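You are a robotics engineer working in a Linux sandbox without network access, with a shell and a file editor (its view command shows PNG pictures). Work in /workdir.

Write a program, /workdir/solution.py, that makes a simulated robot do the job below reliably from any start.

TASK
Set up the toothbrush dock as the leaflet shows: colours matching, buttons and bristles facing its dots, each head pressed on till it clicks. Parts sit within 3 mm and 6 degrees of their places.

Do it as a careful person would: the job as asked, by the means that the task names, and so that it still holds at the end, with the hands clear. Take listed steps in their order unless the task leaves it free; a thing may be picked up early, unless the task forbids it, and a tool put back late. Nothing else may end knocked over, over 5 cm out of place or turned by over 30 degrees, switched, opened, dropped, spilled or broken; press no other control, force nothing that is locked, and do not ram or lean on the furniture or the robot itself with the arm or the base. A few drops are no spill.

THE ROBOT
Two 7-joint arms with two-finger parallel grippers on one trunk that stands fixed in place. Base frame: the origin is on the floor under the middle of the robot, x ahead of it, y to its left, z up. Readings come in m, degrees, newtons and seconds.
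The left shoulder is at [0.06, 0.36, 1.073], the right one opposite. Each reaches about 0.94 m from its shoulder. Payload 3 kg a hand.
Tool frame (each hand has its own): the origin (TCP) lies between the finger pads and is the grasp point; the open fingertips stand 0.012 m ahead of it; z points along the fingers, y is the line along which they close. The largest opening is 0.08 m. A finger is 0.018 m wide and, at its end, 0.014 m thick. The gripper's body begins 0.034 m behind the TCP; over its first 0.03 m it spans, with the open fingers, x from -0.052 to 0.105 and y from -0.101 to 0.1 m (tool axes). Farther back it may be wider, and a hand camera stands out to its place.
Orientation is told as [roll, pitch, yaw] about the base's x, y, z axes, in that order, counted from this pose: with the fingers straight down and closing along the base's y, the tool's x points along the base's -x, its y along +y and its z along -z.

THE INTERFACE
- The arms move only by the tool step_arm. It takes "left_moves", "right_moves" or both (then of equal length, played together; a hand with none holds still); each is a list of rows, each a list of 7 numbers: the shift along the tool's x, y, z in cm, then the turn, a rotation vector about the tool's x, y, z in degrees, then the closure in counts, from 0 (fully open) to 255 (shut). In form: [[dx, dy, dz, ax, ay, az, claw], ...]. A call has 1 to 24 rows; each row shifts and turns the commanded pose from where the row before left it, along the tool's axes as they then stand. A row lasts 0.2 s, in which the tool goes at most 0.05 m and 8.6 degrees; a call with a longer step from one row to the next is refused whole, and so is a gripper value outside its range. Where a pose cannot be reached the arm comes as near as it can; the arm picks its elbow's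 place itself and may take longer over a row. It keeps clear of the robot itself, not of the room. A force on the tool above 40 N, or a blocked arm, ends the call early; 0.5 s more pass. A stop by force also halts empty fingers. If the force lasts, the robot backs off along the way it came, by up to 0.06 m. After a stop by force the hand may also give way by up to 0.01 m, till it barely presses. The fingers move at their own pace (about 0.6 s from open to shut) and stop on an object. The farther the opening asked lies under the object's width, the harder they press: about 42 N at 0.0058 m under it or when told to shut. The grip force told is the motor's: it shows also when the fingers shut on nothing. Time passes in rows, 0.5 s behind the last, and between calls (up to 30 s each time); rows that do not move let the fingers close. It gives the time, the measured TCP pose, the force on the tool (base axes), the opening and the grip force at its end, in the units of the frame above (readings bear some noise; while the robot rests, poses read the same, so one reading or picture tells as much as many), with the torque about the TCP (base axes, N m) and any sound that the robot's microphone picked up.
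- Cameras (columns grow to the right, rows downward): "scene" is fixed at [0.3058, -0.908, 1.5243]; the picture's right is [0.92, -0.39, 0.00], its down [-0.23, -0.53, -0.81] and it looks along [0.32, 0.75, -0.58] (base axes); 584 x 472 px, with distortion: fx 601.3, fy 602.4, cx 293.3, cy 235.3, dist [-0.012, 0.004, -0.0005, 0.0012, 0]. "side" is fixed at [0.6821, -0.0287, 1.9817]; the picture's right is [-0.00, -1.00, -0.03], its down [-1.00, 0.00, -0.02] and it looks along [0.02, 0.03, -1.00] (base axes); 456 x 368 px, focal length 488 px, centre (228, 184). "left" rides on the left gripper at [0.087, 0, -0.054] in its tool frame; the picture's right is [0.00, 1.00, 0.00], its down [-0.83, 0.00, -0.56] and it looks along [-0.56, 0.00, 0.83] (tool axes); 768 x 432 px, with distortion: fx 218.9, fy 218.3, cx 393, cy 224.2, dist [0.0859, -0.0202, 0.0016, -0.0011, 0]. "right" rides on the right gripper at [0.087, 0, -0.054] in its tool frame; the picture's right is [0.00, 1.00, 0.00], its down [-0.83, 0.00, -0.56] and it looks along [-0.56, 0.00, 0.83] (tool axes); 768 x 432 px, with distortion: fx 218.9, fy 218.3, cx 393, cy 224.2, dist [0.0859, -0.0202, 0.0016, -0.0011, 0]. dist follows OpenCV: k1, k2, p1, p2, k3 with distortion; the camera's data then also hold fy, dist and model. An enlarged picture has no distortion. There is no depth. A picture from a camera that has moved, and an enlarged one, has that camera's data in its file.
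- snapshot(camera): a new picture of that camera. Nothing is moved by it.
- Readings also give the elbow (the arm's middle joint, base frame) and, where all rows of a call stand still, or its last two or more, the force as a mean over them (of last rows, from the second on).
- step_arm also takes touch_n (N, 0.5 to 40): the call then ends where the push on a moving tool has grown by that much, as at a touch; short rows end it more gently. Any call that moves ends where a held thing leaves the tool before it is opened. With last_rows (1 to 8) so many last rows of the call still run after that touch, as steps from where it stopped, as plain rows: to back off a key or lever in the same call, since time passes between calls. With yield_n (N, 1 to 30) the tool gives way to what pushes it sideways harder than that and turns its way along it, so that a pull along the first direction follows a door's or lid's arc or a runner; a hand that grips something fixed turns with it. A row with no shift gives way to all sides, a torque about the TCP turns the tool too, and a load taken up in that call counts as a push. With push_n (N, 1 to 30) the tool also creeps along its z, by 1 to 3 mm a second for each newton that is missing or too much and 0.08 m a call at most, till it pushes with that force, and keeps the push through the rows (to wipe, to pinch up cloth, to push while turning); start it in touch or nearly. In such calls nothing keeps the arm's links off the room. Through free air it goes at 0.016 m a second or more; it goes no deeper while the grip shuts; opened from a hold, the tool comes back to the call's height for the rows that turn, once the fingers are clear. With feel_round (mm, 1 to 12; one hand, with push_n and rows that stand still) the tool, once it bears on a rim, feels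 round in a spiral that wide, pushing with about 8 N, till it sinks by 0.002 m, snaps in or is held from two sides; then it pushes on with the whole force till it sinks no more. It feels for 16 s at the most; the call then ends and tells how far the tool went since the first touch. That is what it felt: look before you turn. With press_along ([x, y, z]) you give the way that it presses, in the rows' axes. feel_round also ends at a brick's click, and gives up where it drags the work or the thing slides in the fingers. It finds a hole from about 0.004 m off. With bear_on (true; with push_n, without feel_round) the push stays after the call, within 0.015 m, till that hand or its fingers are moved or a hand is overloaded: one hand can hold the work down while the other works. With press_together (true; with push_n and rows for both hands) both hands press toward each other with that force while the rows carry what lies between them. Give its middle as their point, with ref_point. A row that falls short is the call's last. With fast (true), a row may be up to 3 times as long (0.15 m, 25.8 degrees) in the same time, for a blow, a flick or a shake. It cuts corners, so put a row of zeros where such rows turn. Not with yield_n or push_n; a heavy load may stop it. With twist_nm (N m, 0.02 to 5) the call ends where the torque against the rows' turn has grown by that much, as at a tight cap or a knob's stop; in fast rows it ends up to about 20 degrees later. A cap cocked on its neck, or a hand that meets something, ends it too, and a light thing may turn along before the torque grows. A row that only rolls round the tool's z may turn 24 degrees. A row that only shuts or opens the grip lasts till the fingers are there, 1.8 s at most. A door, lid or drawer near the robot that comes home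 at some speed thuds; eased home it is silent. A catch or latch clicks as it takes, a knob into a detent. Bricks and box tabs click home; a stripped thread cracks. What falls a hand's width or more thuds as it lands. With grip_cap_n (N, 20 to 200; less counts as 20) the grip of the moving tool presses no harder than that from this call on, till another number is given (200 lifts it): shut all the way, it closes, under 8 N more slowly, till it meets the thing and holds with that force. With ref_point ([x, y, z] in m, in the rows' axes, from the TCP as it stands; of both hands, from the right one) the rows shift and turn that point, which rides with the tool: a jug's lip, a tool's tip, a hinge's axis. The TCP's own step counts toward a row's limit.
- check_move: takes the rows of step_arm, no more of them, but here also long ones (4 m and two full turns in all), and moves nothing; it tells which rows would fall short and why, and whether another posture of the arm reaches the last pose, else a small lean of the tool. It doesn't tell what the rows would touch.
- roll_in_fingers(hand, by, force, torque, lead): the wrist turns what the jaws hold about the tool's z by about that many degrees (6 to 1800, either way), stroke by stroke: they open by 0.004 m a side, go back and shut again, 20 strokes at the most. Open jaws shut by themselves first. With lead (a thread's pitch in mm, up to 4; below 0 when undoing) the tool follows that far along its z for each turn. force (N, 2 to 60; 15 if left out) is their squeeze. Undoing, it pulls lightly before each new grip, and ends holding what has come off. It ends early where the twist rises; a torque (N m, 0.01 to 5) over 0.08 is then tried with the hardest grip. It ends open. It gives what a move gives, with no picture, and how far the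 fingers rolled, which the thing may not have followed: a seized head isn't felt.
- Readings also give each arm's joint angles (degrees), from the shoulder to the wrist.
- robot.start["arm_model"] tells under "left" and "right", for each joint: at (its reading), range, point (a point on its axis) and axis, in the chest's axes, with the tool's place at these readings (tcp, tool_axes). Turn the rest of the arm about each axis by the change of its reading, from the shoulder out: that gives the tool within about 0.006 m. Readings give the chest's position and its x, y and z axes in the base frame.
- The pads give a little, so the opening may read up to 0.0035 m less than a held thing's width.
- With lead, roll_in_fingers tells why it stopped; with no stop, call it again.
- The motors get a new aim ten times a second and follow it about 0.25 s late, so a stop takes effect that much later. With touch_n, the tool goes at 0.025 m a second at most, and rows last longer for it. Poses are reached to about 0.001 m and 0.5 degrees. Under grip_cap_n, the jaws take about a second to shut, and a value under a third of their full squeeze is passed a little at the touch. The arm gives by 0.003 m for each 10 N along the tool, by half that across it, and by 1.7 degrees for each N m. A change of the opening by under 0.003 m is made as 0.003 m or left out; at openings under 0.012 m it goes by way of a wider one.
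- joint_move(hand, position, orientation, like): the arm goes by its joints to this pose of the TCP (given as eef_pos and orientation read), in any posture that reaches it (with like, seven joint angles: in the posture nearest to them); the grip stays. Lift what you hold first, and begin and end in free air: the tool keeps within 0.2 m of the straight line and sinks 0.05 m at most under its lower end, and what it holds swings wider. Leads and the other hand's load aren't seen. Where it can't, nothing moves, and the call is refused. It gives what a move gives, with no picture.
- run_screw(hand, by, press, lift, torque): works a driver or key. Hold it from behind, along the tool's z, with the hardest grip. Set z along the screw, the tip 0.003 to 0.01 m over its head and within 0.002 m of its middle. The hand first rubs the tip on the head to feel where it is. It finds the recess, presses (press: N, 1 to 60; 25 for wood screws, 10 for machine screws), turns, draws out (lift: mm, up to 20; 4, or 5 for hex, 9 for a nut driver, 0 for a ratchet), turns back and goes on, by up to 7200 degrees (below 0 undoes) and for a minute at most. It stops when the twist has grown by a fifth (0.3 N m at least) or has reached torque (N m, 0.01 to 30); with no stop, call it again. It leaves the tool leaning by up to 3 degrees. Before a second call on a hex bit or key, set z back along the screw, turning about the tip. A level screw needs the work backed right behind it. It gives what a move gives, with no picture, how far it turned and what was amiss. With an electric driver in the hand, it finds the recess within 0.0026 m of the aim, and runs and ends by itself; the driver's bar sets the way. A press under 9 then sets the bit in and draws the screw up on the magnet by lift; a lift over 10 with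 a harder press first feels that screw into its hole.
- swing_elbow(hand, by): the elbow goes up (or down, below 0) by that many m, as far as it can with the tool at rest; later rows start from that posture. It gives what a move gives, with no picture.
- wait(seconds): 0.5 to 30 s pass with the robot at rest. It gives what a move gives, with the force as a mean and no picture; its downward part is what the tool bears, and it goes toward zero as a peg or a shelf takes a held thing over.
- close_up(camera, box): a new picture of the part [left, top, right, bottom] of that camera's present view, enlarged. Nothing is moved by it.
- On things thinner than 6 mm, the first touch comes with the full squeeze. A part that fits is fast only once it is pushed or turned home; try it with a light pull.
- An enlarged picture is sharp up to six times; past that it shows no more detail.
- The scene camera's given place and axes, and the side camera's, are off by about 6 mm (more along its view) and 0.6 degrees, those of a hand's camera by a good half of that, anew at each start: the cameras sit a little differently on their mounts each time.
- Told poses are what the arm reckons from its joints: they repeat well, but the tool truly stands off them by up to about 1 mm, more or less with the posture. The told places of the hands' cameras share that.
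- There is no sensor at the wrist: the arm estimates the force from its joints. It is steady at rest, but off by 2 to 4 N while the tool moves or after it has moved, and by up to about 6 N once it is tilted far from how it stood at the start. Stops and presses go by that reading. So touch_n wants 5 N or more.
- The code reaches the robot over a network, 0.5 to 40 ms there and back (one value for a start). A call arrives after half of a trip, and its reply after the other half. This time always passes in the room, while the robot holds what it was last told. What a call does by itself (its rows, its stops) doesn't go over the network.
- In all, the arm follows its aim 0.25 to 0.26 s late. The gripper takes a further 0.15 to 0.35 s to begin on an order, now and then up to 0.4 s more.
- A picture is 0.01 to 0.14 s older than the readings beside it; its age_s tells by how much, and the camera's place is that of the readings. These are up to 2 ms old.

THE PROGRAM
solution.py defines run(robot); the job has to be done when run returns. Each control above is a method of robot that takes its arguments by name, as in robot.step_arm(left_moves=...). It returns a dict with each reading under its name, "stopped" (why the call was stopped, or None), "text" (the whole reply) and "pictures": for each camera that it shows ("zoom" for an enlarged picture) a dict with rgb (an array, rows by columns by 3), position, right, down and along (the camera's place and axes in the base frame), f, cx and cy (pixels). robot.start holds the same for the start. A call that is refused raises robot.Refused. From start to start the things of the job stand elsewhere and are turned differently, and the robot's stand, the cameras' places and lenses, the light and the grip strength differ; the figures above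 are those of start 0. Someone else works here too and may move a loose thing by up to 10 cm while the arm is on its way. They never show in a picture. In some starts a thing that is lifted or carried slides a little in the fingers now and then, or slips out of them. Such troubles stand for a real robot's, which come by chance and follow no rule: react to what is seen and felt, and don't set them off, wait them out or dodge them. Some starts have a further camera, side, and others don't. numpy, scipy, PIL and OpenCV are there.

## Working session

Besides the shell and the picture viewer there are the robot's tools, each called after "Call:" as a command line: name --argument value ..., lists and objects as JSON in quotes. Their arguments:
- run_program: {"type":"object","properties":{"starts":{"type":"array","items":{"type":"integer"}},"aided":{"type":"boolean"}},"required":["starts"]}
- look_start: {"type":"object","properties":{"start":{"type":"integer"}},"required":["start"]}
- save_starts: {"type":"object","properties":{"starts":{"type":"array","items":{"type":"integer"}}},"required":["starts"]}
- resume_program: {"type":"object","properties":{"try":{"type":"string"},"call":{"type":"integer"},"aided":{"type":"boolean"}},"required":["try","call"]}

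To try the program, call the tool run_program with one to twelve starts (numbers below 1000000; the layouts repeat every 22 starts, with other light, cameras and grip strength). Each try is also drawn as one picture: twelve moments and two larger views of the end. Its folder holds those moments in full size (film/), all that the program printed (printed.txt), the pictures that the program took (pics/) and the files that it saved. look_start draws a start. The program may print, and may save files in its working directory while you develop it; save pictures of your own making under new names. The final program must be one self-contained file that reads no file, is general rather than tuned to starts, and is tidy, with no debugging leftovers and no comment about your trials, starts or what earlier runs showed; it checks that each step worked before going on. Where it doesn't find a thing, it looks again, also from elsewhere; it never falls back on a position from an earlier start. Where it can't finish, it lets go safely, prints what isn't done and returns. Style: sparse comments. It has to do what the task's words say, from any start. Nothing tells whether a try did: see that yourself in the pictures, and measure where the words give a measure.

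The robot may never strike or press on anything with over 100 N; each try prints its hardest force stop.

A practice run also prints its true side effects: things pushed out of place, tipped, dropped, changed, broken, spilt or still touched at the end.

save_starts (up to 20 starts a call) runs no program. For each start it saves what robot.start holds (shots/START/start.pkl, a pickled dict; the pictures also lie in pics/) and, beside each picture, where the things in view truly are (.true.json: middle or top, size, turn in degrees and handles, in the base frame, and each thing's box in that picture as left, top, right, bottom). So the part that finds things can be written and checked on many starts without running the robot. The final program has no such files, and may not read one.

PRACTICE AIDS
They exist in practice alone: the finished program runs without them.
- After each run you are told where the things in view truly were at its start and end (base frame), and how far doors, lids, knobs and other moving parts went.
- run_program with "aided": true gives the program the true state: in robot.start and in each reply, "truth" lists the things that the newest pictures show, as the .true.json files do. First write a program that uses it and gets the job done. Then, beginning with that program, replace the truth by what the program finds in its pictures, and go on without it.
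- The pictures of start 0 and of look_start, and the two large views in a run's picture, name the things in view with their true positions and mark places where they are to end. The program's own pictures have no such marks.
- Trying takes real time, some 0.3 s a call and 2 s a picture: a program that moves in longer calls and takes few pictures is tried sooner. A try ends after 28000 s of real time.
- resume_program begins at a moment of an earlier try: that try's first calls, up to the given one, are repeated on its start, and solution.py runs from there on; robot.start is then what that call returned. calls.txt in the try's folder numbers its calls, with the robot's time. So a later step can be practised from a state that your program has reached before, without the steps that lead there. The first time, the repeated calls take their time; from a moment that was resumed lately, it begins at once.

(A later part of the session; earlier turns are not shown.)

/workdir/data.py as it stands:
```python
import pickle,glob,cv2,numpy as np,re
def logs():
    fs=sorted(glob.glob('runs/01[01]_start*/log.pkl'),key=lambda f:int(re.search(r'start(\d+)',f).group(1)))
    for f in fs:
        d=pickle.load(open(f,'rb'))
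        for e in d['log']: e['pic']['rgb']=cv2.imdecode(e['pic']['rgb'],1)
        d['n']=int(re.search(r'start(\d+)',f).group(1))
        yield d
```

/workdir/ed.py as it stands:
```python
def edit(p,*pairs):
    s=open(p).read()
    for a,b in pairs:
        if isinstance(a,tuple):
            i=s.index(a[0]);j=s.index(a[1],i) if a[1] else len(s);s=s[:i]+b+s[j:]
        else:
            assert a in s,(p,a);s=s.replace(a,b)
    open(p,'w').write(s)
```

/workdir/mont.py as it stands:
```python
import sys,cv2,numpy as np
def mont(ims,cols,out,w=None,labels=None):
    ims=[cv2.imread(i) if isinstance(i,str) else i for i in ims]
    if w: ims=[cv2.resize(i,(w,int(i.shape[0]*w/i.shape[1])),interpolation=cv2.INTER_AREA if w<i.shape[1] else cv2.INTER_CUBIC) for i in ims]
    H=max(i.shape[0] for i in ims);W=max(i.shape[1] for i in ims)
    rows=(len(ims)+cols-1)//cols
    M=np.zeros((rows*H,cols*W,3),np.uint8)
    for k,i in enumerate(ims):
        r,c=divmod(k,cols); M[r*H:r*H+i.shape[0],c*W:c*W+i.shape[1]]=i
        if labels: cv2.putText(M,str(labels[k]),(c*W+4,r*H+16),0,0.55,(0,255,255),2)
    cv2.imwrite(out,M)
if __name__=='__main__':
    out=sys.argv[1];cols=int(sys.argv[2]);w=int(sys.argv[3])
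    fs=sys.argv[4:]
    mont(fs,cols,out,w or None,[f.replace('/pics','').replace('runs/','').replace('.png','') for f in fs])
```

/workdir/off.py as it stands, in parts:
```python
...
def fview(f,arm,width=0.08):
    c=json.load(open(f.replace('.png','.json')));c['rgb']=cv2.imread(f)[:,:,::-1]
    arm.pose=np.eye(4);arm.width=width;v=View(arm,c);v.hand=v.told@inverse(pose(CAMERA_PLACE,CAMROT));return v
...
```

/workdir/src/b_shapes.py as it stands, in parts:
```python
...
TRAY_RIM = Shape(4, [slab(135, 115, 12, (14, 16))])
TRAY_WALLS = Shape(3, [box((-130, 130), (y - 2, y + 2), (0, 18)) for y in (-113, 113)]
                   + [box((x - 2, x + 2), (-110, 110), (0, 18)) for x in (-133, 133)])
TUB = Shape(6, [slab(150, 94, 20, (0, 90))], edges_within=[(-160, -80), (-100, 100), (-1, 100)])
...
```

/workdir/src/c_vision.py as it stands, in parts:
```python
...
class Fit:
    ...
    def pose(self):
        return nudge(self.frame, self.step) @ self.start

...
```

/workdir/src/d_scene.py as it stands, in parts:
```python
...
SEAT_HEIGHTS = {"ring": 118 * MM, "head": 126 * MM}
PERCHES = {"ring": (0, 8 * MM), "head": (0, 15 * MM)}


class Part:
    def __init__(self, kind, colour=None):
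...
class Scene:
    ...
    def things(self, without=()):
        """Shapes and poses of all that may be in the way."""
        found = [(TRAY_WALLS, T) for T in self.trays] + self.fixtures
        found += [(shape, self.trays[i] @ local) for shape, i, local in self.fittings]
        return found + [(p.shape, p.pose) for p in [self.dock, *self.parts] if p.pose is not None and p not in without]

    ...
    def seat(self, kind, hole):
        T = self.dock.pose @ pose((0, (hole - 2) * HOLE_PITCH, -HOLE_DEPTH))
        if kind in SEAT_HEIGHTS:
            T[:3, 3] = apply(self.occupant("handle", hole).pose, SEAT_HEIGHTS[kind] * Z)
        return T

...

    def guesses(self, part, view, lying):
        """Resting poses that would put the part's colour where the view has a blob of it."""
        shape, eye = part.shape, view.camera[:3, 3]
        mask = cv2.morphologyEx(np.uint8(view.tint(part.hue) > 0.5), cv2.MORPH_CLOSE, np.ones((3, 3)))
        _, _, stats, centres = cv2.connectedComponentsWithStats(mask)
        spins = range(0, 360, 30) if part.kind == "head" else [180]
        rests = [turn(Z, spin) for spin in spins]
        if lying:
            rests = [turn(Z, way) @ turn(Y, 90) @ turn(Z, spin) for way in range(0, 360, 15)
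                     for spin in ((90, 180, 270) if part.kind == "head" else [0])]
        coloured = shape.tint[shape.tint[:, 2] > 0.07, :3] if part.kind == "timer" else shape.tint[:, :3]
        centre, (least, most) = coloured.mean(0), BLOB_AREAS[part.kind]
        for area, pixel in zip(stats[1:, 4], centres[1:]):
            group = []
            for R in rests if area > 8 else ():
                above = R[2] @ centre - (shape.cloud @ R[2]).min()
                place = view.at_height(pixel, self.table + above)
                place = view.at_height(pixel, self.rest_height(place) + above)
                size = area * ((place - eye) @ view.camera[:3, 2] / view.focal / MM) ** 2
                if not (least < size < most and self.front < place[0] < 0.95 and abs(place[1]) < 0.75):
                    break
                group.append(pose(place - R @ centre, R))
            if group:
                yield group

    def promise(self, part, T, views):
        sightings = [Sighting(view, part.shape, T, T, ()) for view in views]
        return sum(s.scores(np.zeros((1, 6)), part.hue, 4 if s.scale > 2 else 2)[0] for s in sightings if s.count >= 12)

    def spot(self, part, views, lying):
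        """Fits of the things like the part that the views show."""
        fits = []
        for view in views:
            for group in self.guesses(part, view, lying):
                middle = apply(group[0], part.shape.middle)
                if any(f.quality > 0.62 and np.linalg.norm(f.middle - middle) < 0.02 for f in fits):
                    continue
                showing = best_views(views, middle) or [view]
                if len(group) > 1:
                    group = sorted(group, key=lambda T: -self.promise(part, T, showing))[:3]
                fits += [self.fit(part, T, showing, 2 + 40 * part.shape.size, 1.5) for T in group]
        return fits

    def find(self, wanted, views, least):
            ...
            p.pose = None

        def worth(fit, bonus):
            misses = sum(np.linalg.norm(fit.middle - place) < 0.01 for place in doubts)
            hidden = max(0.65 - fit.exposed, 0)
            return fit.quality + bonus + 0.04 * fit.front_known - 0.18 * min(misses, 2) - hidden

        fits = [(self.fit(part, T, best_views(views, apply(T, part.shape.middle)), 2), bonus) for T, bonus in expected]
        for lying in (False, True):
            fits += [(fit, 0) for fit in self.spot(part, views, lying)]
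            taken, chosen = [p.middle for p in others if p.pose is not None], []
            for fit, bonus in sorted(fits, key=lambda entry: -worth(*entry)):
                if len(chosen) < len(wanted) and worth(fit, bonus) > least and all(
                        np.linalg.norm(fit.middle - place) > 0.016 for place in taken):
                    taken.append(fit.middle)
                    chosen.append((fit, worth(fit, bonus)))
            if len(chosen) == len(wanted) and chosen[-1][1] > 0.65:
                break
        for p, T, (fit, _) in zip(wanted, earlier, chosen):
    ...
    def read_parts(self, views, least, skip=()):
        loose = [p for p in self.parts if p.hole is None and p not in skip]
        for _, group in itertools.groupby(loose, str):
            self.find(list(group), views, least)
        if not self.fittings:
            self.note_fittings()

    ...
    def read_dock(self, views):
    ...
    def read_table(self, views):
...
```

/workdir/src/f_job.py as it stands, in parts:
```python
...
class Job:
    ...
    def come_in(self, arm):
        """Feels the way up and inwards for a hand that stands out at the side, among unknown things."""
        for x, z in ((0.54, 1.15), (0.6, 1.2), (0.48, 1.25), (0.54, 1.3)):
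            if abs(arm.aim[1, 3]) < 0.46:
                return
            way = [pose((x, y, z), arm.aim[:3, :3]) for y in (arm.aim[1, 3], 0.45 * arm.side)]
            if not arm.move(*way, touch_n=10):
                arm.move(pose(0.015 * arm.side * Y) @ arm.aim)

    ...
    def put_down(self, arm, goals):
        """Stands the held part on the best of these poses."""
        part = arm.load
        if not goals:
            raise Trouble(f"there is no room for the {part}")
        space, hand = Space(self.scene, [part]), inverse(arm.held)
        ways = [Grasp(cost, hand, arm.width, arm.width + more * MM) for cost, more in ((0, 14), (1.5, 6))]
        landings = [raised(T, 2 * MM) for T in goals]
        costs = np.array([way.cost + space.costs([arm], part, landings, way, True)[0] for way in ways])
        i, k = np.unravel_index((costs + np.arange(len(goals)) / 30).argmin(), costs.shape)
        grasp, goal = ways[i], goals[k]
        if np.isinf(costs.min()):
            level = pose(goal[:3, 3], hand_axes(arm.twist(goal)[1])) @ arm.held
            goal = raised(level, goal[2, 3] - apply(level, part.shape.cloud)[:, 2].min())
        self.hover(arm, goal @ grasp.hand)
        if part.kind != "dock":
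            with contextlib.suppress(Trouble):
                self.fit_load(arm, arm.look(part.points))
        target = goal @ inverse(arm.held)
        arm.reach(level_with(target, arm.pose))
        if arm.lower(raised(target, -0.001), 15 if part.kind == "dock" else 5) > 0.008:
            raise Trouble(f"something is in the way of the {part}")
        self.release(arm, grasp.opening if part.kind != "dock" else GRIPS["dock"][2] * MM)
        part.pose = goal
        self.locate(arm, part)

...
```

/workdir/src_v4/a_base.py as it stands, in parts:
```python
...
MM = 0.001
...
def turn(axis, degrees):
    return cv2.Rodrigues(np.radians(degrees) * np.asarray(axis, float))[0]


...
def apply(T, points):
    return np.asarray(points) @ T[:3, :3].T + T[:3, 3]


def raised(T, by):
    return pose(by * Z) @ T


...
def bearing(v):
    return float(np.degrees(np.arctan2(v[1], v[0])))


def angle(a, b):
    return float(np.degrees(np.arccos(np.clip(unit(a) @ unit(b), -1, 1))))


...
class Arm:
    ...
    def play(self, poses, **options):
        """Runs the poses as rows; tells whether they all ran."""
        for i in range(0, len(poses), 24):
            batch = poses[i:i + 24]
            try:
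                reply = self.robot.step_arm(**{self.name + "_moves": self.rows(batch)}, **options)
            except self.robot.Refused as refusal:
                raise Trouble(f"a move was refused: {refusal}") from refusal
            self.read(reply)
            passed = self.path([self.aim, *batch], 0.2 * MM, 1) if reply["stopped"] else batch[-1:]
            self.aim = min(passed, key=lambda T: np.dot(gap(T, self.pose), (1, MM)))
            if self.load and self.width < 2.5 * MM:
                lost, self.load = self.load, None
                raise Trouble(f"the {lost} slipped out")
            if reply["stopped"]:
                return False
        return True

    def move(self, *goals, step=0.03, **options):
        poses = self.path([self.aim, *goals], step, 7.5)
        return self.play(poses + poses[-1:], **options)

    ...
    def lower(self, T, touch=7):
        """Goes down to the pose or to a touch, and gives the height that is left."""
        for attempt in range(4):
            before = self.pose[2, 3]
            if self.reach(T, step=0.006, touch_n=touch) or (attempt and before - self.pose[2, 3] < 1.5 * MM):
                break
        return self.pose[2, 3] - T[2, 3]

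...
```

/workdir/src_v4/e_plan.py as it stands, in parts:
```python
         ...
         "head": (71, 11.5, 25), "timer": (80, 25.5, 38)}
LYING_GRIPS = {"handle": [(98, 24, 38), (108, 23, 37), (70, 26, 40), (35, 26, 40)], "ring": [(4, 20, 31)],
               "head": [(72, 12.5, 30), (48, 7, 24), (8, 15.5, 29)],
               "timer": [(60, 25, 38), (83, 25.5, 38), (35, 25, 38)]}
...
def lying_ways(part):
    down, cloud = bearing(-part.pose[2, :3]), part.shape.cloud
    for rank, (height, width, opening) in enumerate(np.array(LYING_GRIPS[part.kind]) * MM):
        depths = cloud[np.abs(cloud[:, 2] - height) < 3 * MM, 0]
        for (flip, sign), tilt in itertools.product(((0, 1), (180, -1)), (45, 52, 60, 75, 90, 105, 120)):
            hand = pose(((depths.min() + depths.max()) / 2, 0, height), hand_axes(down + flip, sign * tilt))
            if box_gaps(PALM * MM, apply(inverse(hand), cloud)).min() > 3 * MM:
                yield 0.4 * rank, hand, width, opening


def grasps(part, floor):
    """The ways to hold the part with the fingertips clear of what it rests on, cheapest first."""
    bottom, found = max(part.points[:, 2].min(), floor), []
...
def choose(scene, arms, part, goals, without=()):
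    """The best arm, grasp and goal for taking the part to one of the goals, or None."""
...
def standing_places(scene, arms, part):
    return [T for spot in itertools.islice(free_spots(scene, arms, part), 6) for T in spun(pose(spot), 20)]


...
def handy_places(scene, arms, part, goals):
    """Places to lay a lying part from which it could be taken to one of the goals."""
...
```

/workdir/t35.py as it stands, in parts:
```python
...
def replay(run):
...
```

```bash
cd /workdir && python3 - <<'E'
from ed import edit
edit('src/f_job.py',
('''        """Feels the way up and inwards for a hand that stands out at the side, among unknown things."""
''','''        """Feels the way up and inwards for a hand that stands out at the side, among unknown things."""
        if abs(arm.aim[1, 3]) > 0.55 and arm.aim[0, 3] < 0.39:
            arm.move(pose(-0.12 * arm.side * Y) @ arm.aim, touch_n=10)
'''),
('''        if arm.lower(raised(target, -0.001), 15 if part.kind == "dock" else 5) > 0.008:
''','''        # The dock may have slid, unseen, as far as the fingers reach into it.
        touch, slack = (15, 18 * MM) if part.kind == "dock" else (5, 8 * MM)
        if arm.lower(raised(target, -MM), touch) > slack:
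'''))
E
awk '$4=="close_up"{printf "%s(%s) ",$1,$2}' runs/032_start2220/calls.txt; echo; ls runs/032_start2220/pics/*zoom.png | xargs -n1 basename | tr '\n' ' '
```

```text
5(7.3) 7(10.3) 9(13.6) 12(23.1) 14(26.8) 16(30.6) 19(41.4) 21(44.3) 25(51.7) 28(58.6) 32(70.3) 34(73.2) 38(80.3) 41(87.2) 44(108.6) 53(124.2) 55(127.1) 57(130.5) 60(140.0) 62(143.7) 64(147.5) 69(178.6) 82(198.9) 87(209.3) 95(226.6) 98(229.8) 103(236.7) 107(245.8) 115(260.2) 118(263.4) 123(270.4) 126(276.4) 136(292.9) 138(295.9) 140(299.2) 143(308.7) 145(312.5) 148(317.1) 151(350.5) 154(356.6) 157(366.9) 160(372.9) 163(406.9) 166(414.0) 171(428.1) 174(435.2) 178(474.0) 182(480.7) 184(483.7) 186(487.1) 189(496.6) 191(500.3) 193(504.1) 196(538.0) 199(544.1) 202(554.4) 205(560.5) 208(590.9) 211(598.0) 216(612.1) 219(619.1) 223(657.9) 232(672.7) 234(675.6) 236(679.0) 239(688.4) 241(692.2) 243(695.9) 247(728.1) 250(734.1) 253(744.4) 256(750.5) 259(785.2) 262(792.4) 267(806.5) 270(813.6) 274(852.0) 283(868.9) 285(871.9) 287(875.2) 290(884.7) 292(888.5) 294(892.2) 297(929.5) 299(932.4) 301(935.8) 304(945.2) 306(949.0) 308(952.7) 311(990.0) 313(992.9) 315(996.3) 319(1006.7) 321(1010.5) 323(1014.2) 
006_zoom.png 008_zoom.png 011_zoom.png 015_zoom.png 017_zoom.png 020_zoom.png 024_zoom.png 026_zoom.png 031_zoom.png 035_zoom.png 041_zoom.png 043_zoom.png 048_zoom.png 052_zoom.png 056_zoom.png 067_zoom.png 070_zoom.png 072_zoom.png 076_zoom.png 079_zoom.png 081_zoom.png 087_zoom.png 102_zoom.png 108_zoom.png 117_zoom.png 121_zoom.png 126_zoom.png 131_zoom.png 140_zoom.png 143_zoom.png 148_zoom.png 152_zoom.png 163_zoom.png 165_zoom.png 167_zoom.png 171_zoom.png 173_zoom.png 176_zoom.png 180_zoom.png 183_zoom.png 187_zoom.png 190_zoom.png 194_zoom.png 197_zoom.png 203_zoom.png 206_zoom.png 211_zoom.png 215_zoom.png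 217_zoom.png 219_zoom.png 223_zoom.png 225_zoom.png 227_zoom.png 231_zoom.png 234_zoom.png 237_zoom.png 240_zoom.png 244_zoom.png 247_zoom.png 252_zoom.png 255_zoom.png 260_zoom.png 269_zoom.png 271_zoom.png 273_zoom.png 277_zoom.png 279_zoom.png 281_zoom.png 286_zoom.png 289_zoom.png 292_zoom.png 295_zoom.png 299_zoom.png 302_zoom.png 307_zoom.png 310_zoom.png 315_zoom.png 324_zoom.png 326_zoom.png 328_zoom.png 331_zoom.png 333_zoom.png 336_zoom.png 339_zoom.png 341_zoom.png 343_zoom.png 347_zoom.png 349_zoom.png 351_zoom.png 354_zoom.png 357_zoom.png 359_zoom.png 363_zoom.png 365_zoom.png 367_zoom.png 
```

```bash
cd /workdir && P=runs/032_start2220/pics; python3 mont.py /tmp/m.png 2 768 $P/163_zoom.png $P/211_zoom.png $P/260_zoom.png $P/315_zoom.png $P/324_zoom.png $P/326_zoom.png
```

```text
(no output)
```

View /tmp/m.png

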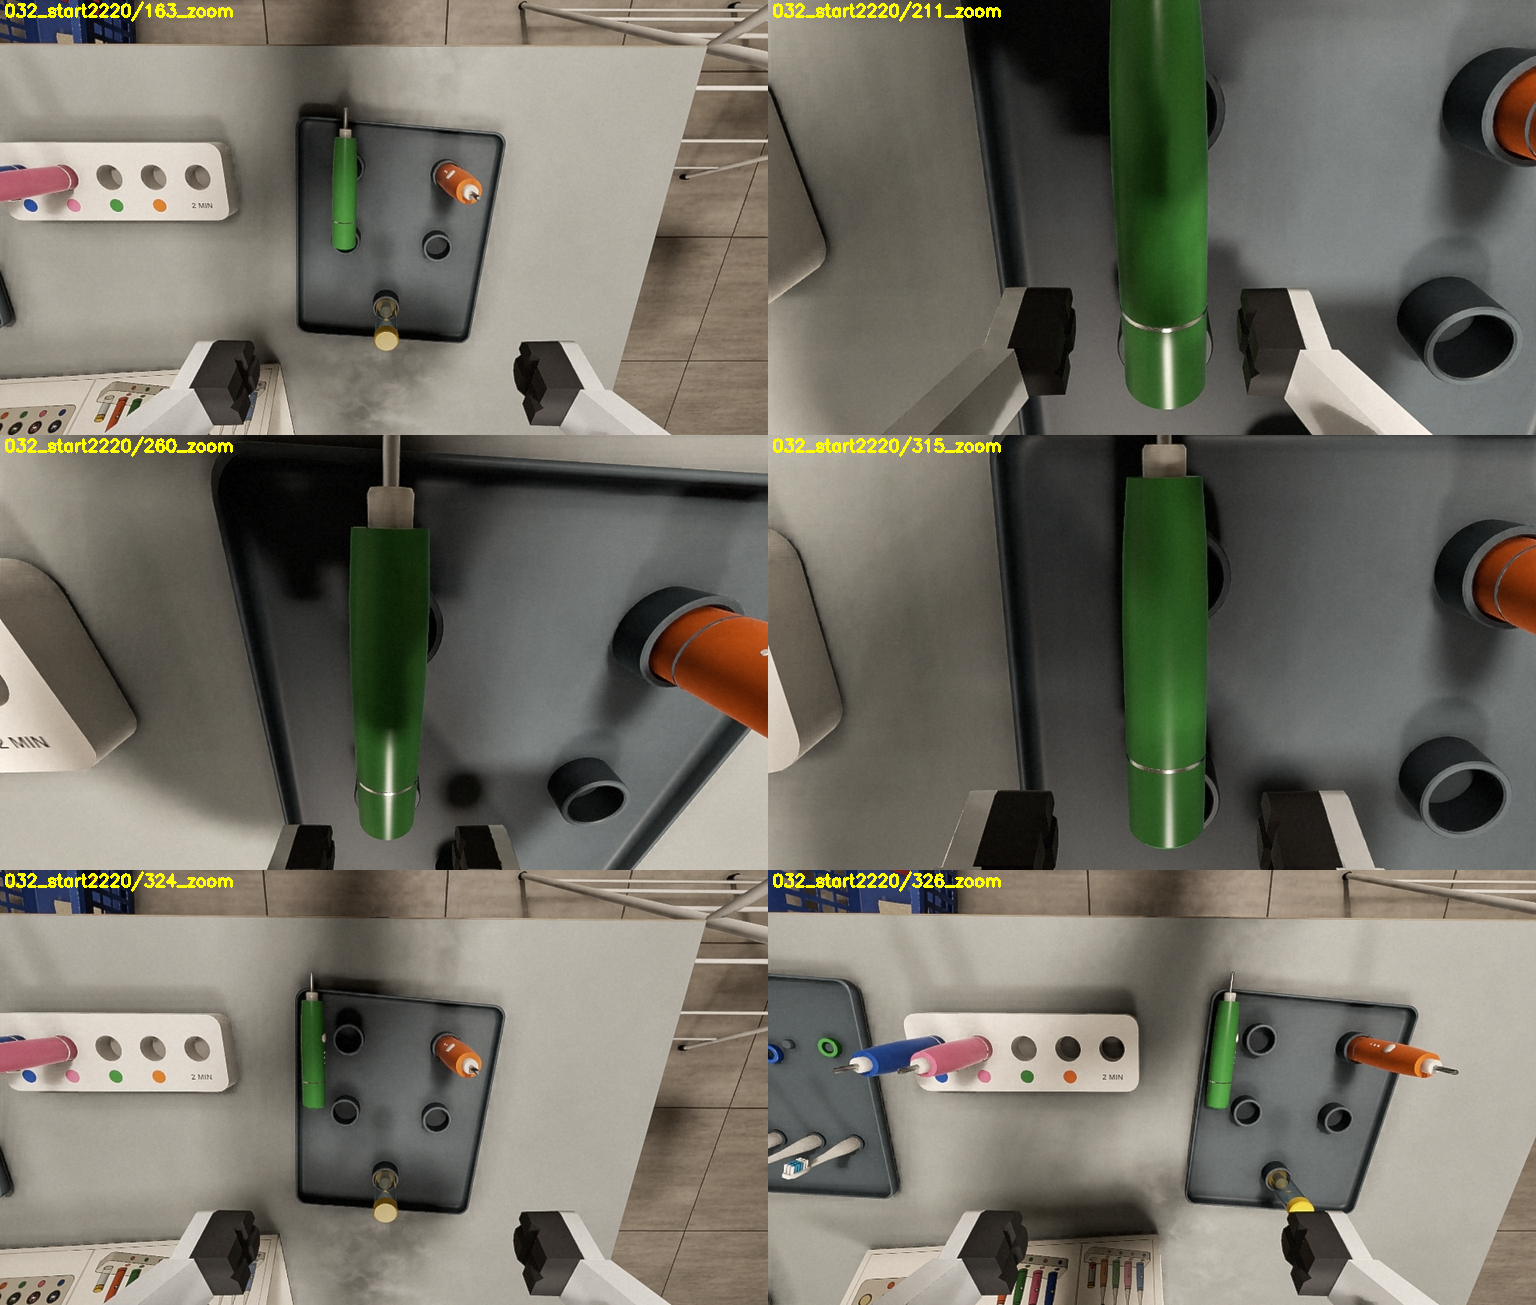

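```bash
cd /workdir && ls -d runs/0{2[0-9],3[0-2]}_* | wc -l; cat runs/0{2[0-9],3[0-2]}_*/printed.txt | grep Trouble | sed 's/\(blue\|pink\|green\|orange\) //' | sort | uniq -c | sort -rn; grep -l "slipped" runs/0{1[5-9],2[0-9],3[0-2]}_*/printed.txt | while read f; do echo $f $(grep -c . $f) $(grep slipped $f | sed 's/Trouble: the //; s/ slipped out//' | tr '\n' ' '); done; cat stage.py; cat t35.py; cat t21.py; cat t33.py
```

```text
88
     17 Trouble: the handle is not where it was.
     11 Trouble: there is no way to take the timer.
     11 Trouble: the ring was not gripped.
     11 Trouble: the right hand was stopped on its way.
      7 Trouble: the head was not gripped.
      7 Trouble: something is in the way of the dock.
      6 Trouble: the ring is not where it was.
      5 Trouble: the left hand does not get there.
      4 Trouble: the dock slipped out.
      3 Trouble: there is no way to take the handle.
      3 Trouble: the head slipped out.
      3 Trouble: the handle was not gripped.
      3 Trouble: the handle slipped out.
      3 Trouble: the dock is not where it was.
      2 Trouble: the timer is not where it was.
      2 Trouble: the left hand was stopped on its way.
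      1 Trouble: the timer was not gripped.
      1 Trouble: the timer slipped out.
      1 Trouble: the timer does not sit right.
      1 Trouble: the head met something on its way down.
      1 Trouble: the head is not where it was.
      1 Trouble: the handle does not sit right.
      1 Trouble: no ring can be brought to its place.
      1 Trouble: no clear view of the handle.
runs/021_start34/printed.txt 12 head.
runs/024_start28/printed.txt 15 dock.
runs/026_start27/printed.txt 6 timer.
runs/027_start40/printed.txt 4 head.
runs/028_start110/printed.txt 3 blue handle.
runs/028_start114/printed.txt 3 dock.
runs/028_start119/printed.txt 3 blue handle.
runs/031_start20/printed.txt 3 head.
runs/032_start2220/printed.txt 10 dock. green handle.
runs/032_start2221/printed.txt 2 dock.

# ---- practice only: lay a part gently on its side, forget where, then go on with the job
import copy
def lay(job, part, rng):
    global grasps
    sc, keep = job.scene, grasps
    for attempt in range(2):
        for roll in rng.permutation([90, 180, 270] if part.kind == 'head' else range(0, 360, 40)):
            R = turn(Y, 90) @ turn(Z, roll); laid = copy.copy(part); laid.pose = pose((0, 0, 0), R); laid.pose = raised(laid.pose, -laid.points[:, 2].min())
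            G = [g for g in keep(laid, 0) if g.hand[2, 2] < -0.45]
            grasps = lambda p, f: G
            try: choice = job.pick(part, list(lying_places(sc, job.arms, part, R)))
            finally: grasps = keep
            if choice: break
        if choice or attempt: break
        job.set_aside(part)
    if not choice: return print('no way to lay', part)
    job.put_down(choice.arm, [choice.goal])
    space = Space(sc, [part]); tree = cKDTree(space.points[space.points[:, 2] > sc.table + 0.007][:, :2]); goals = []
    tray = sc.trays[0 if part.kind == 'head' else 1][:2, 3]
    for _ in range(3000):
        T = pose((*(tray + rng.normal(size=2) * .08), 0), turn(Z, rng.uniform(0, 360)) @ part.pose[:3, :3]) @ pose(-part.shape.middle); pts = apply(T, part.shape.cloud)
        T = raised(T, sc.floor(pts.mean(0)) - pts[:, 2].min())
        if pts[:, 0].min() > sc.front + .03 and tree.query(pts[:, :2])[0].min() > 0.008: goals.append(T)
        if len(goals) >= 8: break
    if rng.uniform() < .7: job.shift(part, goals)
    log('STAGED', part, fm(part.pose), np.round(part.middle, 3)); print('laid', part, np.round(part.middle, 3))
    part.pose, part.not_at, part.front_known = None, [], part.kind != 'handle'
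    job.survey()
_inst = Job.install
def install(self, kind, hole):
    sc = self.scene; rng = STATE.setdefault('rng', np.random.default_rng(int(self.arms[0].lens['f'] * 1e3)))
    todo = STATE.setdefault('todo', {('handle', int(rng.integers(4))), ('head', 0), ('timer', 4)})
    if (kind, hole) in todo:
        todo.remove((kind, hole))
        if kind == 'head': lay(self, [p for p in sc.parts if p.kind == 'head' and p.hole is None][0], rng)
        elif kind == 'timer': lay(self, sc.parts[-1], rng)
        else: _inst(self, kind, hole); lay(self, sc.occupant(kind, hole), rng)
    if not sc.occupant(kind, hole): _inst(self, kind, hole)
Job.install = install
from t21 import *
def replay(run):
    L,R=FA('left'),FA('right');F=sorted(glob.glob(f'runs/{run}/pics/*zoom.png'))
    V=[fview(f,a) for f,a in zip(F,[L]*3+[R]*7+[L]*4)];S=V[:6];sc=Scene()
    for a in(L,R): sc.balance(a,S)
    sc.read_dock(S)
    for a,C in((R,V[6:10]),(L,V[10:14])):
        dock=sc.dock.pose
        for spread in ((5, 5, 4, 0.5, 0.5, 1.5), (1, 1, 1, 0.3, 0.3, 0.5)):
            dock,m=calibrate(a,[Fit(DOCK_FACE,dock,[v],spread) for v in C],dock)
        sc.dock.pose,a.table=dock,dock[2,3]-DOCK_HEIGHT
    sc.table=(L.table+R.table)/2;sc.read_table(S)
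    return sc,S
if __name__=='__main__':
    sc,S=replay('031_start20');sc.read_parts(S,.52)
    print(sc.front,[T[:3,3].round(3) for s,T in sc.fixtures])
    for p in sc.parts: print(p,p.pose[:3,3].round(3),p.upright)
    for p in sc.parts[4:8]:
        print(p,[(f.middle.round(3).tolist(),round(f.support,2),round(f.colour,2),len(f.views)) for f in sc.spot(p,S,False) if f.quality>.3])
        print('  lying',[(f.middle.round(3).tolist(),round(f.support,2),round(f.colour,2),len(f.views)) for f in sc.spot(p,S,True) if f.quality>.45])
from t18 import *
def rscene(run):
    V=rviews(run);last={v.arm.name:v.arm for v in V}
    for v in V[:6]: v.arm=last[v.arm.name]
    sc=Scene();sc.table=V[-1].e['things'][0][1][2,3]-DOCK_HEIGHT
    sc.read_dock(V[:6]);sc.read_table(V[:6]);sc.read_parts(V[:6],.45)
    return sc,{v.n:v for v in V}
def put(sc,v):
    for p,(nm,T,h) in zip([sc.dock,*sc.parts],v.e['things']): p.pose=T;p.hole=h
def why(sc,part,H,held,w,arm):
    for o in (w+.014,w+.0055):
        g=Grasp(0,inverse(held),w,o);S=Space(sc,[part])
        print(S.costs([arm],part,H,g,True).round(1))
        for T in H[:8]:
            T=T@g.hand;b=hand_boxes(o);print('  ',(T[2,3]+(b*T[2,:3,None]).min(2).sum(1)-sc.floor(T[:3,3]))[:6].min().round(4),arm.strain(T),S.crowding(T,w,o))
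if __name__=='__main__':
    sc,V=rscene('024_start28');part=sc.parts[-1];put(sc,V[641])
    st=standing_places(sc,ARMS,part);H=handy_places(sc,ARMS,part,st)
    print(len(H),[apply(T,part.shape.middle).round(3).tolist() for T in H])
    put(sc,V[648]);why(sc,part,H,V[648].e['held'][1],.0238,ARMS[0])
from t30 import *
from t18 import ARMS
def layout_scenes():
    R={}
    for n,run in allruns(): R.setdefault(n%22,run)
    for n in sorted(R):
        f=f'/tmp/L{n}.pkl'
        if not os.path.exists(f):
            V,K=first(R[n]);sc=Scene()
            for v in V: v.arm=[w.arm for w in V if w.arm.name==v.arm.name][0]
            for a in {v.arm for v in V}: sc.balance(a,V)
            sc.read_dock(V);sc.read_table(V);sc.read_parts(V,.45)
            names={id(v):k for k,v in globals().items() if isinstance(v,Shape)}
            pickle.dump(dict(front=sc.front,dock=sc.dock.pose,colours=sc.colours,trays=sc.trays,fit=[(names[id(s)],i,T) for s,i,T in sc.fittings],fix=[(names[id(s)],T) for s,T in sc.fixtures],parts=[p.pose for p in sc.parts]),open(f,'wb'))
        e=pickle.load(open(f,'rb'));sc=Scene();sc.front=e['front'];sc.dock.pose=e['dock'];sc.colours=e['colours'];sc.trays=e['trays']
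        sc.fittings=[(globals()[k],i,T) for k,i,T in e['fit']];sc.fixtures=[(globals()[k],T) for k,T in e['fix']]
        for p,T in zip(sc.parts,e['parts']): p.pose=T;p.front_known=True
        yield n,sc
def moved_docks(sc,rng,k):
    D=sc.dock.pose.copy();sp=Space(sc,[sc.dock]);tree=cKDTree(sp.points[(sp.points[:,2]<.775)&(sp.points[:,0]<sc.fixtures[0][1][0,3]-.002)][:,:2]);out=[]
    for _ in range(3000):
        a=rng.uniform(0,6.283);T=pose(rng.uniform(.05,.1)*np.array([np.cos(a),np.sin(a),0]))@D@pose(axes=turn(Z,rng.normal()*20));pts=apply(T,DOCK.cloud)
        if pts[:,0].min()>sc.front and pts[:,0].max()<sc.front+.36 and tree.query(pts[:,:2])[0].min()>.005 and sc.tray_at(T[:3,3]) is None: out.append(T)
        if len(out)==k: break
    return out
if __name__=='__main__':
  rng=np.random.default_rng(0)
  for n,sc in layout_scenes():
    res=''
    for T in [sc.dock.pose]+moved_docks(sc,rng,20):
        sc.dock.pose=T
        if not res: goals=dock_places(sc,ARMS)
        c=choose(sc,ARMS,sc.dock,goals)
        if c: res+='.'
        else:
            G=grasps(sc.dock,sc.table);S=Space(sc,[sc.dock])
            reach=any(np.isfinite(a.strain(T@g.hand)) for g in G for a in ARMS)
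            take=any(np.isfinite(S.costs(ARMS,sc.dock,[T],g,False)).any() for g in G)
            res+='p' if take else 'c' if reach else 'r'
    print(n,round(sc.front,3),round(sc.fixtures[0][1][0,3]-sc.front,3),res,flush=True)
```

```bash
cd /workdir && cp -r src src_v5 && cat off.py t18.py t18b.py && cat > t38.py <<'E'
from t35 import *
import time
sc,S=replay('032_start2220');sc.read_parts(S,.52)
L,R=S[0].arm,S[3].arm
P='runs/032_start2220/pics/%03d_zoom.png'
def sv(ns): return [fview(P%n,a) for n,a in zip(ns,[L]*3+[R]*3)]
g=sc.parts[2]
def fm(T): return f"{np.round(apply(T,g.shape.middle)*1000,1).tolist()} h{bearing(T[:3,2]):.1f} t{angle(T[:3,2],Z):.1f}"
if __name__=='__main__':
  for ns in ((163,165,167,171,173,176),(324,326,328,331,333,336)):
    V=sv(ns);sc.read_dock(V);t=time.time()
    print([(fm(f.pose),round(f.support,2),round(f.colour,2),len(f.views)) for f in sc.spot(g,V,True) if f.quality>.25],time.time()-t)
E
python3 t38.py
```

```text
import time,sys
import os,re
from data import *
from mont import mont
src=''.join(open(f).read() for f in sorted(glob.glob('src/[a-z]_*.py')))
exec(compile(src,'solution','exec'))
class FA:
    def __init__(s,n): s.name=n;s.mount=np.zeros(6);s.gains=np.ones(3,np.float32);s.camera=pose(CAMERA_PLACE,np.array([[0,1,0],[-.8276,0,-.5613],[-.5613,0,.8276]]).T)
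def views(d):
    arms={h:FA(h) for h in('left','right')};out=[]
    for e in d['log']:
        a=arms[e['arm']];a.pose=e['pose'];a.width=e['width'];v=View(a,e['pic']);v.tag=e['tag'];out.append(v)
    return arms,out
def tpose(t):
    n=t['name'];c=np.array(t['centre']);R=turn(Z,t['yaw']-90)
    if 'dock' in n: return pose(c+R@[-.006,0,.015],R)
    if n=='brush head': c=c-R@[.0017,0,0]
    return pose([c[0],c[1],t['foot_top_z'][0]],R)
def err(T,t):
    G=tpose(t);return np.round(np.r_[(T[:3,3]-G[:3,3])*1000,wrap(bearing(T[:3,0])-bearing(G[:3,0]))],1)
def draw(v,items,k=1):
    im=cv2.resize(np.clip(v.rgb[:,:,::-1],0,255).astype(np.uint8),None,fx=k,fy=k,interpolation=cv2.INTER_CUBIC)
    for sh,T in items:
        s=Sighting(v,sh,T,T,())
        for p in s.pixels[:s.count]: cv2.circle(im,(int(((p[0]+.5)*k-.5)*16),int(((p[1]+.5)*k-.5)*16)),14,(0,0,255),-1,cv2.LINE_AA,4)
    return im
def cal(d):
    arms,V=views(d);m=pickle.load(open('mounts.pkl','rb'))[d['n']]
    for h in arms: arms[h].mount=m[h]
    return arms,V
def ortho(v,T,hx,hy,res):
    xs=np.arange(hx,-hx,-res);ys=np.arange(hy,-hy,-res);Yy,Xx=np.meshgrid(ys,xs)
    return np.clip(v.sample(v.project(apply(T,np.dstack([Xx,Yy,0*Xx])))),0,255).astype(np.uint8)[:,:,::-1].copy()
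def mkscene(d,arms,V):
    sc=Scene();K=d['known'];S=[v for v in V if v.tag=='survey']
    sc.dock=tpose(K['toothbrush dock']);sc.front=.51
    sc.trays=[tpose(K[n]) for n in('handle tray','brush head tray') if n in K]
    for h,a in arms.items():
        G=np.array([[x,y,.74] for x in np.arange(.62,.85,.01) for y in np.arange(-.5,.5,.01)])
        px=np.vstack([v.pick(v.rgb,v.project(G[v.shows(G)])) for v in S if v.arm is a]);l=px.sum(1);m=px[(l>np.percentile(l,50))&(l<np.percentile(l,80))].mean(0)
        a.gains=np.float32(m.mean()/m)
    return sc,S
def truths(K,p):
    n={'handle':f'{p.colour} toothbrush handle','ring':f'{p.colour} marker ring','head':'brush head','timer':'sand timer'}[p.kind]
    return [t for t in K.values() if t['name']==n]
import json
CAMROT=np.array([[0,1,0],[-.8276,0,-.5613],[-.5613,0,.8276]]).T
def fview(f,arm,width=0.08):
    c=json.load(open(f.replace('.png','.json')));c['rgb']=cv2.imread(f)[:,:,::-1]
    arm.pose=np.eye(4);arm.width=width;v=View(arm,c);v.hand=v.told@inverse(pose(CAMERA_PLACE,CAMROT));return v
def run8():
    L,R=FA('left'),FA('right');P='runs/008_start7/pics/%03d_zoom.png'
    C=[fview(P%i,R) for i in(17,19,23,26,28)]+[fview(P%i,L) for i in(32,35,39,41,43)]
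    T=tpose(dict(name='dock',centre=[0.676,0.007,0.755],yaw=-27))
    for it in range(2): T=calibrate([Fit(DOCK_FACE,T,[v],[5,5,4,.5,.5,1.5] if it==0 else [1,1,1,.3,.3,.5]) for v in C],T)
    for a in(L,R): a.gains=np.float32([.94,1,1.07])
    return L,R,P
def rviews(run):
    out=[];T={}
    lines=[l for l in open(f'runs/{run}/log.txt') if ' truth ' in l]
    for e in pickle.load(open(f'runs/{run}/views.pkl','rb')):
        a=FA(e['arm']);a.mount=e['mount'];a.gains=e['gains'];a.width=e['opening']
        t=e['told'];v=View(a,dict(rgb=cv2.imdecode(e['png'],1)[:,:,::-1],f=e['f'],cx=e['c'][0],cy=e['c'][1],position=t[:3,3],right=t[:3,0],down=t[:3,1],along=t[:3,2]))
        v.hand=e['hand'];v.n=e['n'];v.e=e;v.truth=e.get('truth')
        if v.truth is None and run.startswith('013'):
            K={t['name']:t for t in json.load(open(glob.glob('shots/0/pics/*side.true.json')[0]))['things']}
            for l in lines:
                m=re.match(r'\[(\d+)\]\s+truth (.*) (\[.*\]) h (\S+) tilt (\S+) foot (\S+)',l)
                if int(m[1])<=v.n: K[m[2]]=dict(name=m[2],centre=eval(m[3]),yaw=float(m[4])+90,tilt=float(m[5]),foot_top_z=[float(m[6]),0])
            v.truth=list(K.values())
        out.append(v)
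    return out
from off import *
import copy
def fake(name):
    a=object.__new__(Arm);a.name=name;a.side=1 if name=='left' else -1;a.shoulder=np.array([.06,.36*a.side,1.073]);a.load=None
    a.aim=a.pose=pose((0.45,0.38*a.side,1.08),hand_axes(0));return a
ARMS=[fake('left'),fake('right')]
def scenes():
    for d in logs():
        if str(d['n']) not in sys.argv[1:]: continue
        f=f"/tmp/sc{d['n']}.pkl"
        if not os.path.exists(f):
            arms,V=cal(d);S=[v for v in V if v.tag=='survey'];sc=Scene()
            for a in arms.values(): sc.balance(a,S)
            sc.read_dock(S);sc.read_table(S);sc.read_parts(S,0.45)
            names={id(v):k for k,v in globals().items() if isinstance(v,Shape)}
            pickle.dump(dict(front=sc.front,dock=sc.dock.pose,colours=sc.colours,trays=sc.trays,fit=[(names[id(s)],i,T) for s,i,T in sc.fittings],fix=[(names[id(s)],T) for s,T in sc.fixtures],parts=[p.pose for p in sc.parts]),open(f,'wb'))
        e=pickle.load(open(f,'rb'));sc=Scene();sc.front=e['front'];sc.dock.pose=e['dock'];sc.colours=e['colours'];sc.trays=e['trays']
        sc.fittings=[(globals()[n],i,T) for n,i,T in e['fit']];sc.fixtures=[(globals()[n],T) for n,T in e['fix']]
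        for p,T in zip(sc.parts,e['parts']): p.pose=T;p.front_known=True
        sc.dock.pose=dock_places(sc,ARMS)[0]
        yield d['n'],sc
if __name__=='__main__':
  rng=np.random.default_rng(0)
  for n,sc in scenes():
    for kind,hole in STEPS:
        p=[p for p in sc.parts if p.kind==kind and p.hole is None and p.colour in (None,sc.colours[min(hole,3)])][0]
        if (kind,hole) in (('handle',0),('handle',3),('head',3),('head',0),('timer',4)):
            space=Space(sc,[p]);tree=cKDTree(space.points[space.points[:,2]>sc.table+.007][:,:2]);res=[];src=p.pose[:2,3];seat=sc.seat(kind,hole)
            while len(res)<10:
                R=turn(Z,rng.uniform(0,360))@turn(Y,90)@turn(Z,rng.choice([90,180,270]) if kind=='head' else rng.uniform(0,360))
                xy=src+(seat[:2,3]-src)*rng.uniform()+rng.normal(size=2)*.06
                T=pose((*xy,0),R);pts=apply(T,p.shape.cloud);T=raised(T,sc.floor(T[:3,3])-pts[:,2].min())
                if pts[:,0].min()<sc.front or tree.query(pts[:,:2])[0].min()<.003: continue
                p.pose=T;c=choose(sc,ARMS,p,spun(seat) if kind=='timer' else [seat]);c2=None if c else choose(sc,ARMS,p,free_places(sc,ARMS,p))
                res.append(f"{c.cost:.0f}" if c else f"a{c2.cost:.0f}" if c2 else '-')
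            print(n,kind,hole,res,flush=True)
        p.pose=sc.seat(kind,hole);p.hole=hole
from t18 import *
rng=np.random.default_rng(0);tot=collections.defaultdict(list)
for n,sc in scenes():
    for kind,hole in STEPS:
        p=[p for p in sc.parts if p.kind==kind and p.hole is None and p.colour in (None,sc.colours[min(hole,3)])][0]
        if (kind,hole) in (('handle',0),('handle',3),('head',3),('head',0),('timer',4)):
            space=Space(sc,[p]);tree=cKDTree(space.points[space.points[:,2]>sc.table+.007][:,:2]);res=[];src=p.pose[:2,3];seat=sc.seat(kind,hole);t=time.time()
            while len(res)<6:
                R=turn(Z,rng.uniform(0,360))@turn(Y,90)@turn(Z,rng.choice([90,180,270]) if kind=='head' else rng.uniform(0,360))
                xy=src+(seat[:2,3]-src)*rng.uniform()**2+rng.normal(size=2)*.05
                T=pose((*xy,0),R);pts=apply(T,p.shape.cloud);T=raised(T,sc.floor(T[:3,3])-pts[:,2].min())
                if pts[:,0].min()<sc.front or tree.query(pts[:,:2])[0].min()<.003: continue
                p.pose=T;G=spun(seat);st=standing_places(sc,ARMS,p)
                if kind=='timer' and choose(sc,ARMS,p,G): r='seat'
                elif choose(sc,ARMS,p,st): r='stand'
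                else:
                    H=handy_places(sc,ARMS,p,st);r=f'lay{len(H)}' if choose(sc,ARMS,p,H) else f'alone{len(H)}' if choose(sc,ARMS,p,H,[q for q in sc.parts if q.hole is None]) else f'-{len(H)}'
                res.append(r);tot[kind].append(r[0]!='-')
            print(n,kind,hole,*res,round(time.time()-t),flush=True)
        p.pose=sc.seat(kind,hole);p.hole=hole
for k,v in tot.items(): print(k,np.mean(v,0))
[('[647.5, 315.8, 762.1] h177.2 t92.9', 0.42, 0.76, 3), ('[683.8, 314.2, 758.0] h-1.7 t89.9', 0.38, 0.7, 3), ('[647.7, 317.6, 762.3] h179.6 t92.4', 0.36, 0.82, 3), ('[648.9, 323.6, 761.5] h176.1 t92.3', 0.45, 0.83, 3), ('[684.1, 314.2, 758.3] h-1.9 t89.2', 0.37, 0.7, 3), ('[650.0, 323.3, 761.6] h175.8 t93.3', 0.46, 0.83, 3), ('[649.2, 323.5, 761.1] h176.0 t92.9', 0.45, 0.82, 3), ('[684.5, 314.0, 759.4] h-2.1 t88.1', 0.35, 0.71, 3), ('[685.0, 314.0, 759.0] h-2.2 t88.9', 0.37, 0.71, 3)] 8.891594171524048
[('[637.4, 279.8, 760.1] h177.6 t89.8', 0.79, 1.0, 3), ('[666.5, 278.9, 760.1] h-2.0 t88.4', 0.54, 0.97, 3), ('[666.6, 278.9, 760.1] h-2.0 t88.3', 0.54, 0.97, 3), ('[637.4, 279.8, 760.1] h177.6 t89.8', 0.79, 1.0, 3), ('[666.5, 278.9, 760.2] h-2.1 t88.2', 0.54, 0.97, 3), ('[666.6, 278.8, 760.2] h-2.2 t88.1', 0.55, 0.97, 3), ('[637.4, 279.8, 760.1] h177.6 t89.8', 0.79, 1.0, 3), ('[666.5, 278.9, 760.1] h-2.1 t88.2', 0.54, 0.97, 3), ('[666.6, 278.9, 760.1] h-2.1 t88.3', 0.55, 0.97, 3), ('[637.4, 279.8, 760.1] h177.6 t89.8', 0.79, 1.0, 3), ('[666.6, 278.9, 760.1] h-2.1 t88.2', 0.54, 0.97, 3), ('[637.4, 279.8, 760.1] h177.6 t89.8', 0.8, 1.0, 3)] 8.978201627731323
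```

```bash
cd /workdir && python3 - <<'E'
from ed import edit
edit('src/d_scene.py',
('''PERCHES = {"ring": (0, 8 * MM), "head": (0, 15 * MM)}
''','''PERCHES = {"ring": (0, 8 * MM), "head": (0, 15 * MM)}
# Leans in degrees and heights over the floor in which a part may rest.
UPRIGHT, LYING, PROPPED = [(0, 0)], [(90, 0)], [(90, 0.02), (90, 0.01), (102, 0), (78, 0), (62, 0), (42, 0)]
'''),
('def guesses(self, part, view, lying):','def guesses(self, part, view, posture):'),
('''        spins = range(0, 360, 30) if part.kind == "head" else [180]
        rests = [turn(Z, spin) for spin in spins]
        if lying:
            rests = [turn(Z, way) @ turn(Y, 90) @ turn(Z, spin) for way in range(0, 360, 15)
                     for spin in ((90, 180, 270) if part.kind == "head" else [0])]
''','''        ways, spins = ([0], range(0, 360, 30)) if posture is UPRIGHT else (range(0, 360, 15), (90, 180, 270))
        rests = [(turn(Z, way) @ turn(Y, lean) @ turn(Z, spin), height) for lean, height in posture for way in ways
                 for spin in (spins if part.kind == "head" else [180])]
'''),
('''            for R in rests if area > 8 else ():
                above = R[2] @ centre''','''            for R, height in rests if area > 8 else ():
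                above = height + R[2] @ centre'''),
('def spot(self, part, views, lying):','def spot(self, part, views, posture):'),
('''self.guesses(part, view, lying):
                middle = apply(group[0], part.shape.middle)
''','''self.guesses(part, view, posture):
                middle = apply(np.mean(group, 0), part.shape.middle)
'''),
('''        for lying in (False, True):
            fits += [(fit, 0) for fit in self.spot(part, views, lying)]
''','''        for posture in (UPRIGHT, LYING) if part.kind == "ring" else (UPRIGHT, LYING, PROPPED):
            fits += [(fit, -0.03 * (posture is PROPPED)) for fit in self.spot(part, views, posture)]
'''))
E
sed -i 's/sc.spot(g,V,True)/sc.spot(g,V,PROPPED)/' t38.py; python3 t38.py
```

```text
[('[675.8, 316.0, 778.7] h-1.7 t89.4', 0.64, 0.98, 3), ('[646.4, 317.1, 778.6] h177.1 t89.8', 0.83, 1.0, 3), ('[676.5, 316.3, 776.3] h-3.7 t80.7', 0.56, 0.94, 3)] 3.7564377784729004
[('[667.1, 277.4, 764.6] h-0.9 t99.2', 0.43, 0.93, 3), ('[637.0, 279.0, 763.9] h178.5 t86.4', 0.65, 0.99, 3), ('[637.7, 278.8, 764.8] h176.0 t97.5', 0.58, 0.92, 3), ('[637.2, 279.2, 762.7] h178.3 t87.2', 0.69, 1.0, 3), ('[635.8, 277.6, 771.1] h179.4 t81.2', 0.53, 0.92, 3), ('[666.9, 277.8, 764.4] h0.7 t100.4', 0.42, 0.93, 3), ('[637.2, 279.1, 762.8] h178.4 t87.2', 0.68, 1.0, 3), ('[666.8, 277.6, 764.6] h0.5 t100.4', 0.42, 0.93, 3), ('[635.8, 277.6, 771.0] h179.4 t81.2', 0.54, 0.92, 3), ('[637.4, 279.6, 761.3] h177.8 t88.5', 0.76, 1.0, 3), ('[666.8, 277.7, 764.5] h0.6 t100.4', 0.42, 0.93, 3), ('[635.8, 277.6, 771.1] h179.3 t81.1', 0.54, 0.92, 3)] 12.487874031066895
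```

```bash
cd /workdir && python3 - <<'E'
from ed import edit
edit('src/d_scene.py',
('''                    group = sorted(group, key=lambda T: -self.promise(part, T, showing))[:3]
''','''                    group.sort(key=lambda T: -self.promise(part, T, showing))
                    group = group[:3] + [T for T in group[3:] if T[:3, 2] @ group[0][:3, 2] < 0][:1]
'''))
edit('src/b_shapes.py',('(y - 2, y + 2), (0, 18))','(y - 2, y + 2), (0, 16.5))'),('(-110, 110), (0, 18))','(-110, 110), (0, 16.5))'))
edit('src/e_plan.py',
('(70, 26, 40), (35, 26, 40)], "ring": [(4, 20, 31)],\n               "head": [(72, 12.5, 30), (48, 7, 24), (8, 15.5, 29)],',
 '(70, 26, 40), (52, 26, 40), (30, 26, 40)],\n               "ring": [(4, 20, 31)], "head": [(72, 12.5, 30), (48, 7, 24), (8, 15.5, 29)],'),
('''                yield 0.4 * rank, hand, width, opening
''','''                yield 0.4 * rank, hand, width, opening
            if tilt == 90 and width > 22 * MM:
                # A thick part can be taken by the very fingertips, over a tray's wall.
                yield 3 + 40 * abs(height - 55 * MM), hand @ pose(-11 * MM * Z), width, opening
'''))
E
cat > t39.py <<'E'
from t38 import *
for ns in ((163,165,167,171,173,176),(324,326,328,331,333,336)):
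    V=sv(ns);sc.read_dock(V);sc.read_table(V);t=time.time()
    for i in (0,1):
        p=[p for p in sc.parts if p.kind=='handle' and p.colour==sc.colours[i]][0];p.pose=sc.seat('handle',i);p.hole=i
    sc.read_parts(V,.52);print(fm(g.pose),time.time()-t)
    st=standing_places(sc,ARMS,g);c=choose(sc,ARMS,g,st)
    if not c: H=handy_places(sc,ARMS,g,st);print('handy',len(H));c=choose(sc,ARMS,g,H)
    print(c and (c.cost,c.arm.name,c.grasp.hand[:3,3].round(4),c.grasp.opening,angle((c.start@c.grasp.hand)[:3,2],-Z)),time.time()-t)
E
python3 t39.py
```

```text
[646.4, 317.1, 779.1] h177.0 t89.8 36.17713904380798
(np.float64(5.003316280318594), 'left', array([ 0.0032, -0.    ,  0.108 ]), np.float64(0.037), 37.82793952507786) 37.59093189239502
[637.5, 279.8, 760.2] h177.6 t89.9 31.226675033569336
handy 6
(np.float64(6.49372287884564), 'left', array([ 0.0025, -0.0107,  0.052 ]), np.float64(0.04), 0.14700710096835498) 46.196555376052856
```

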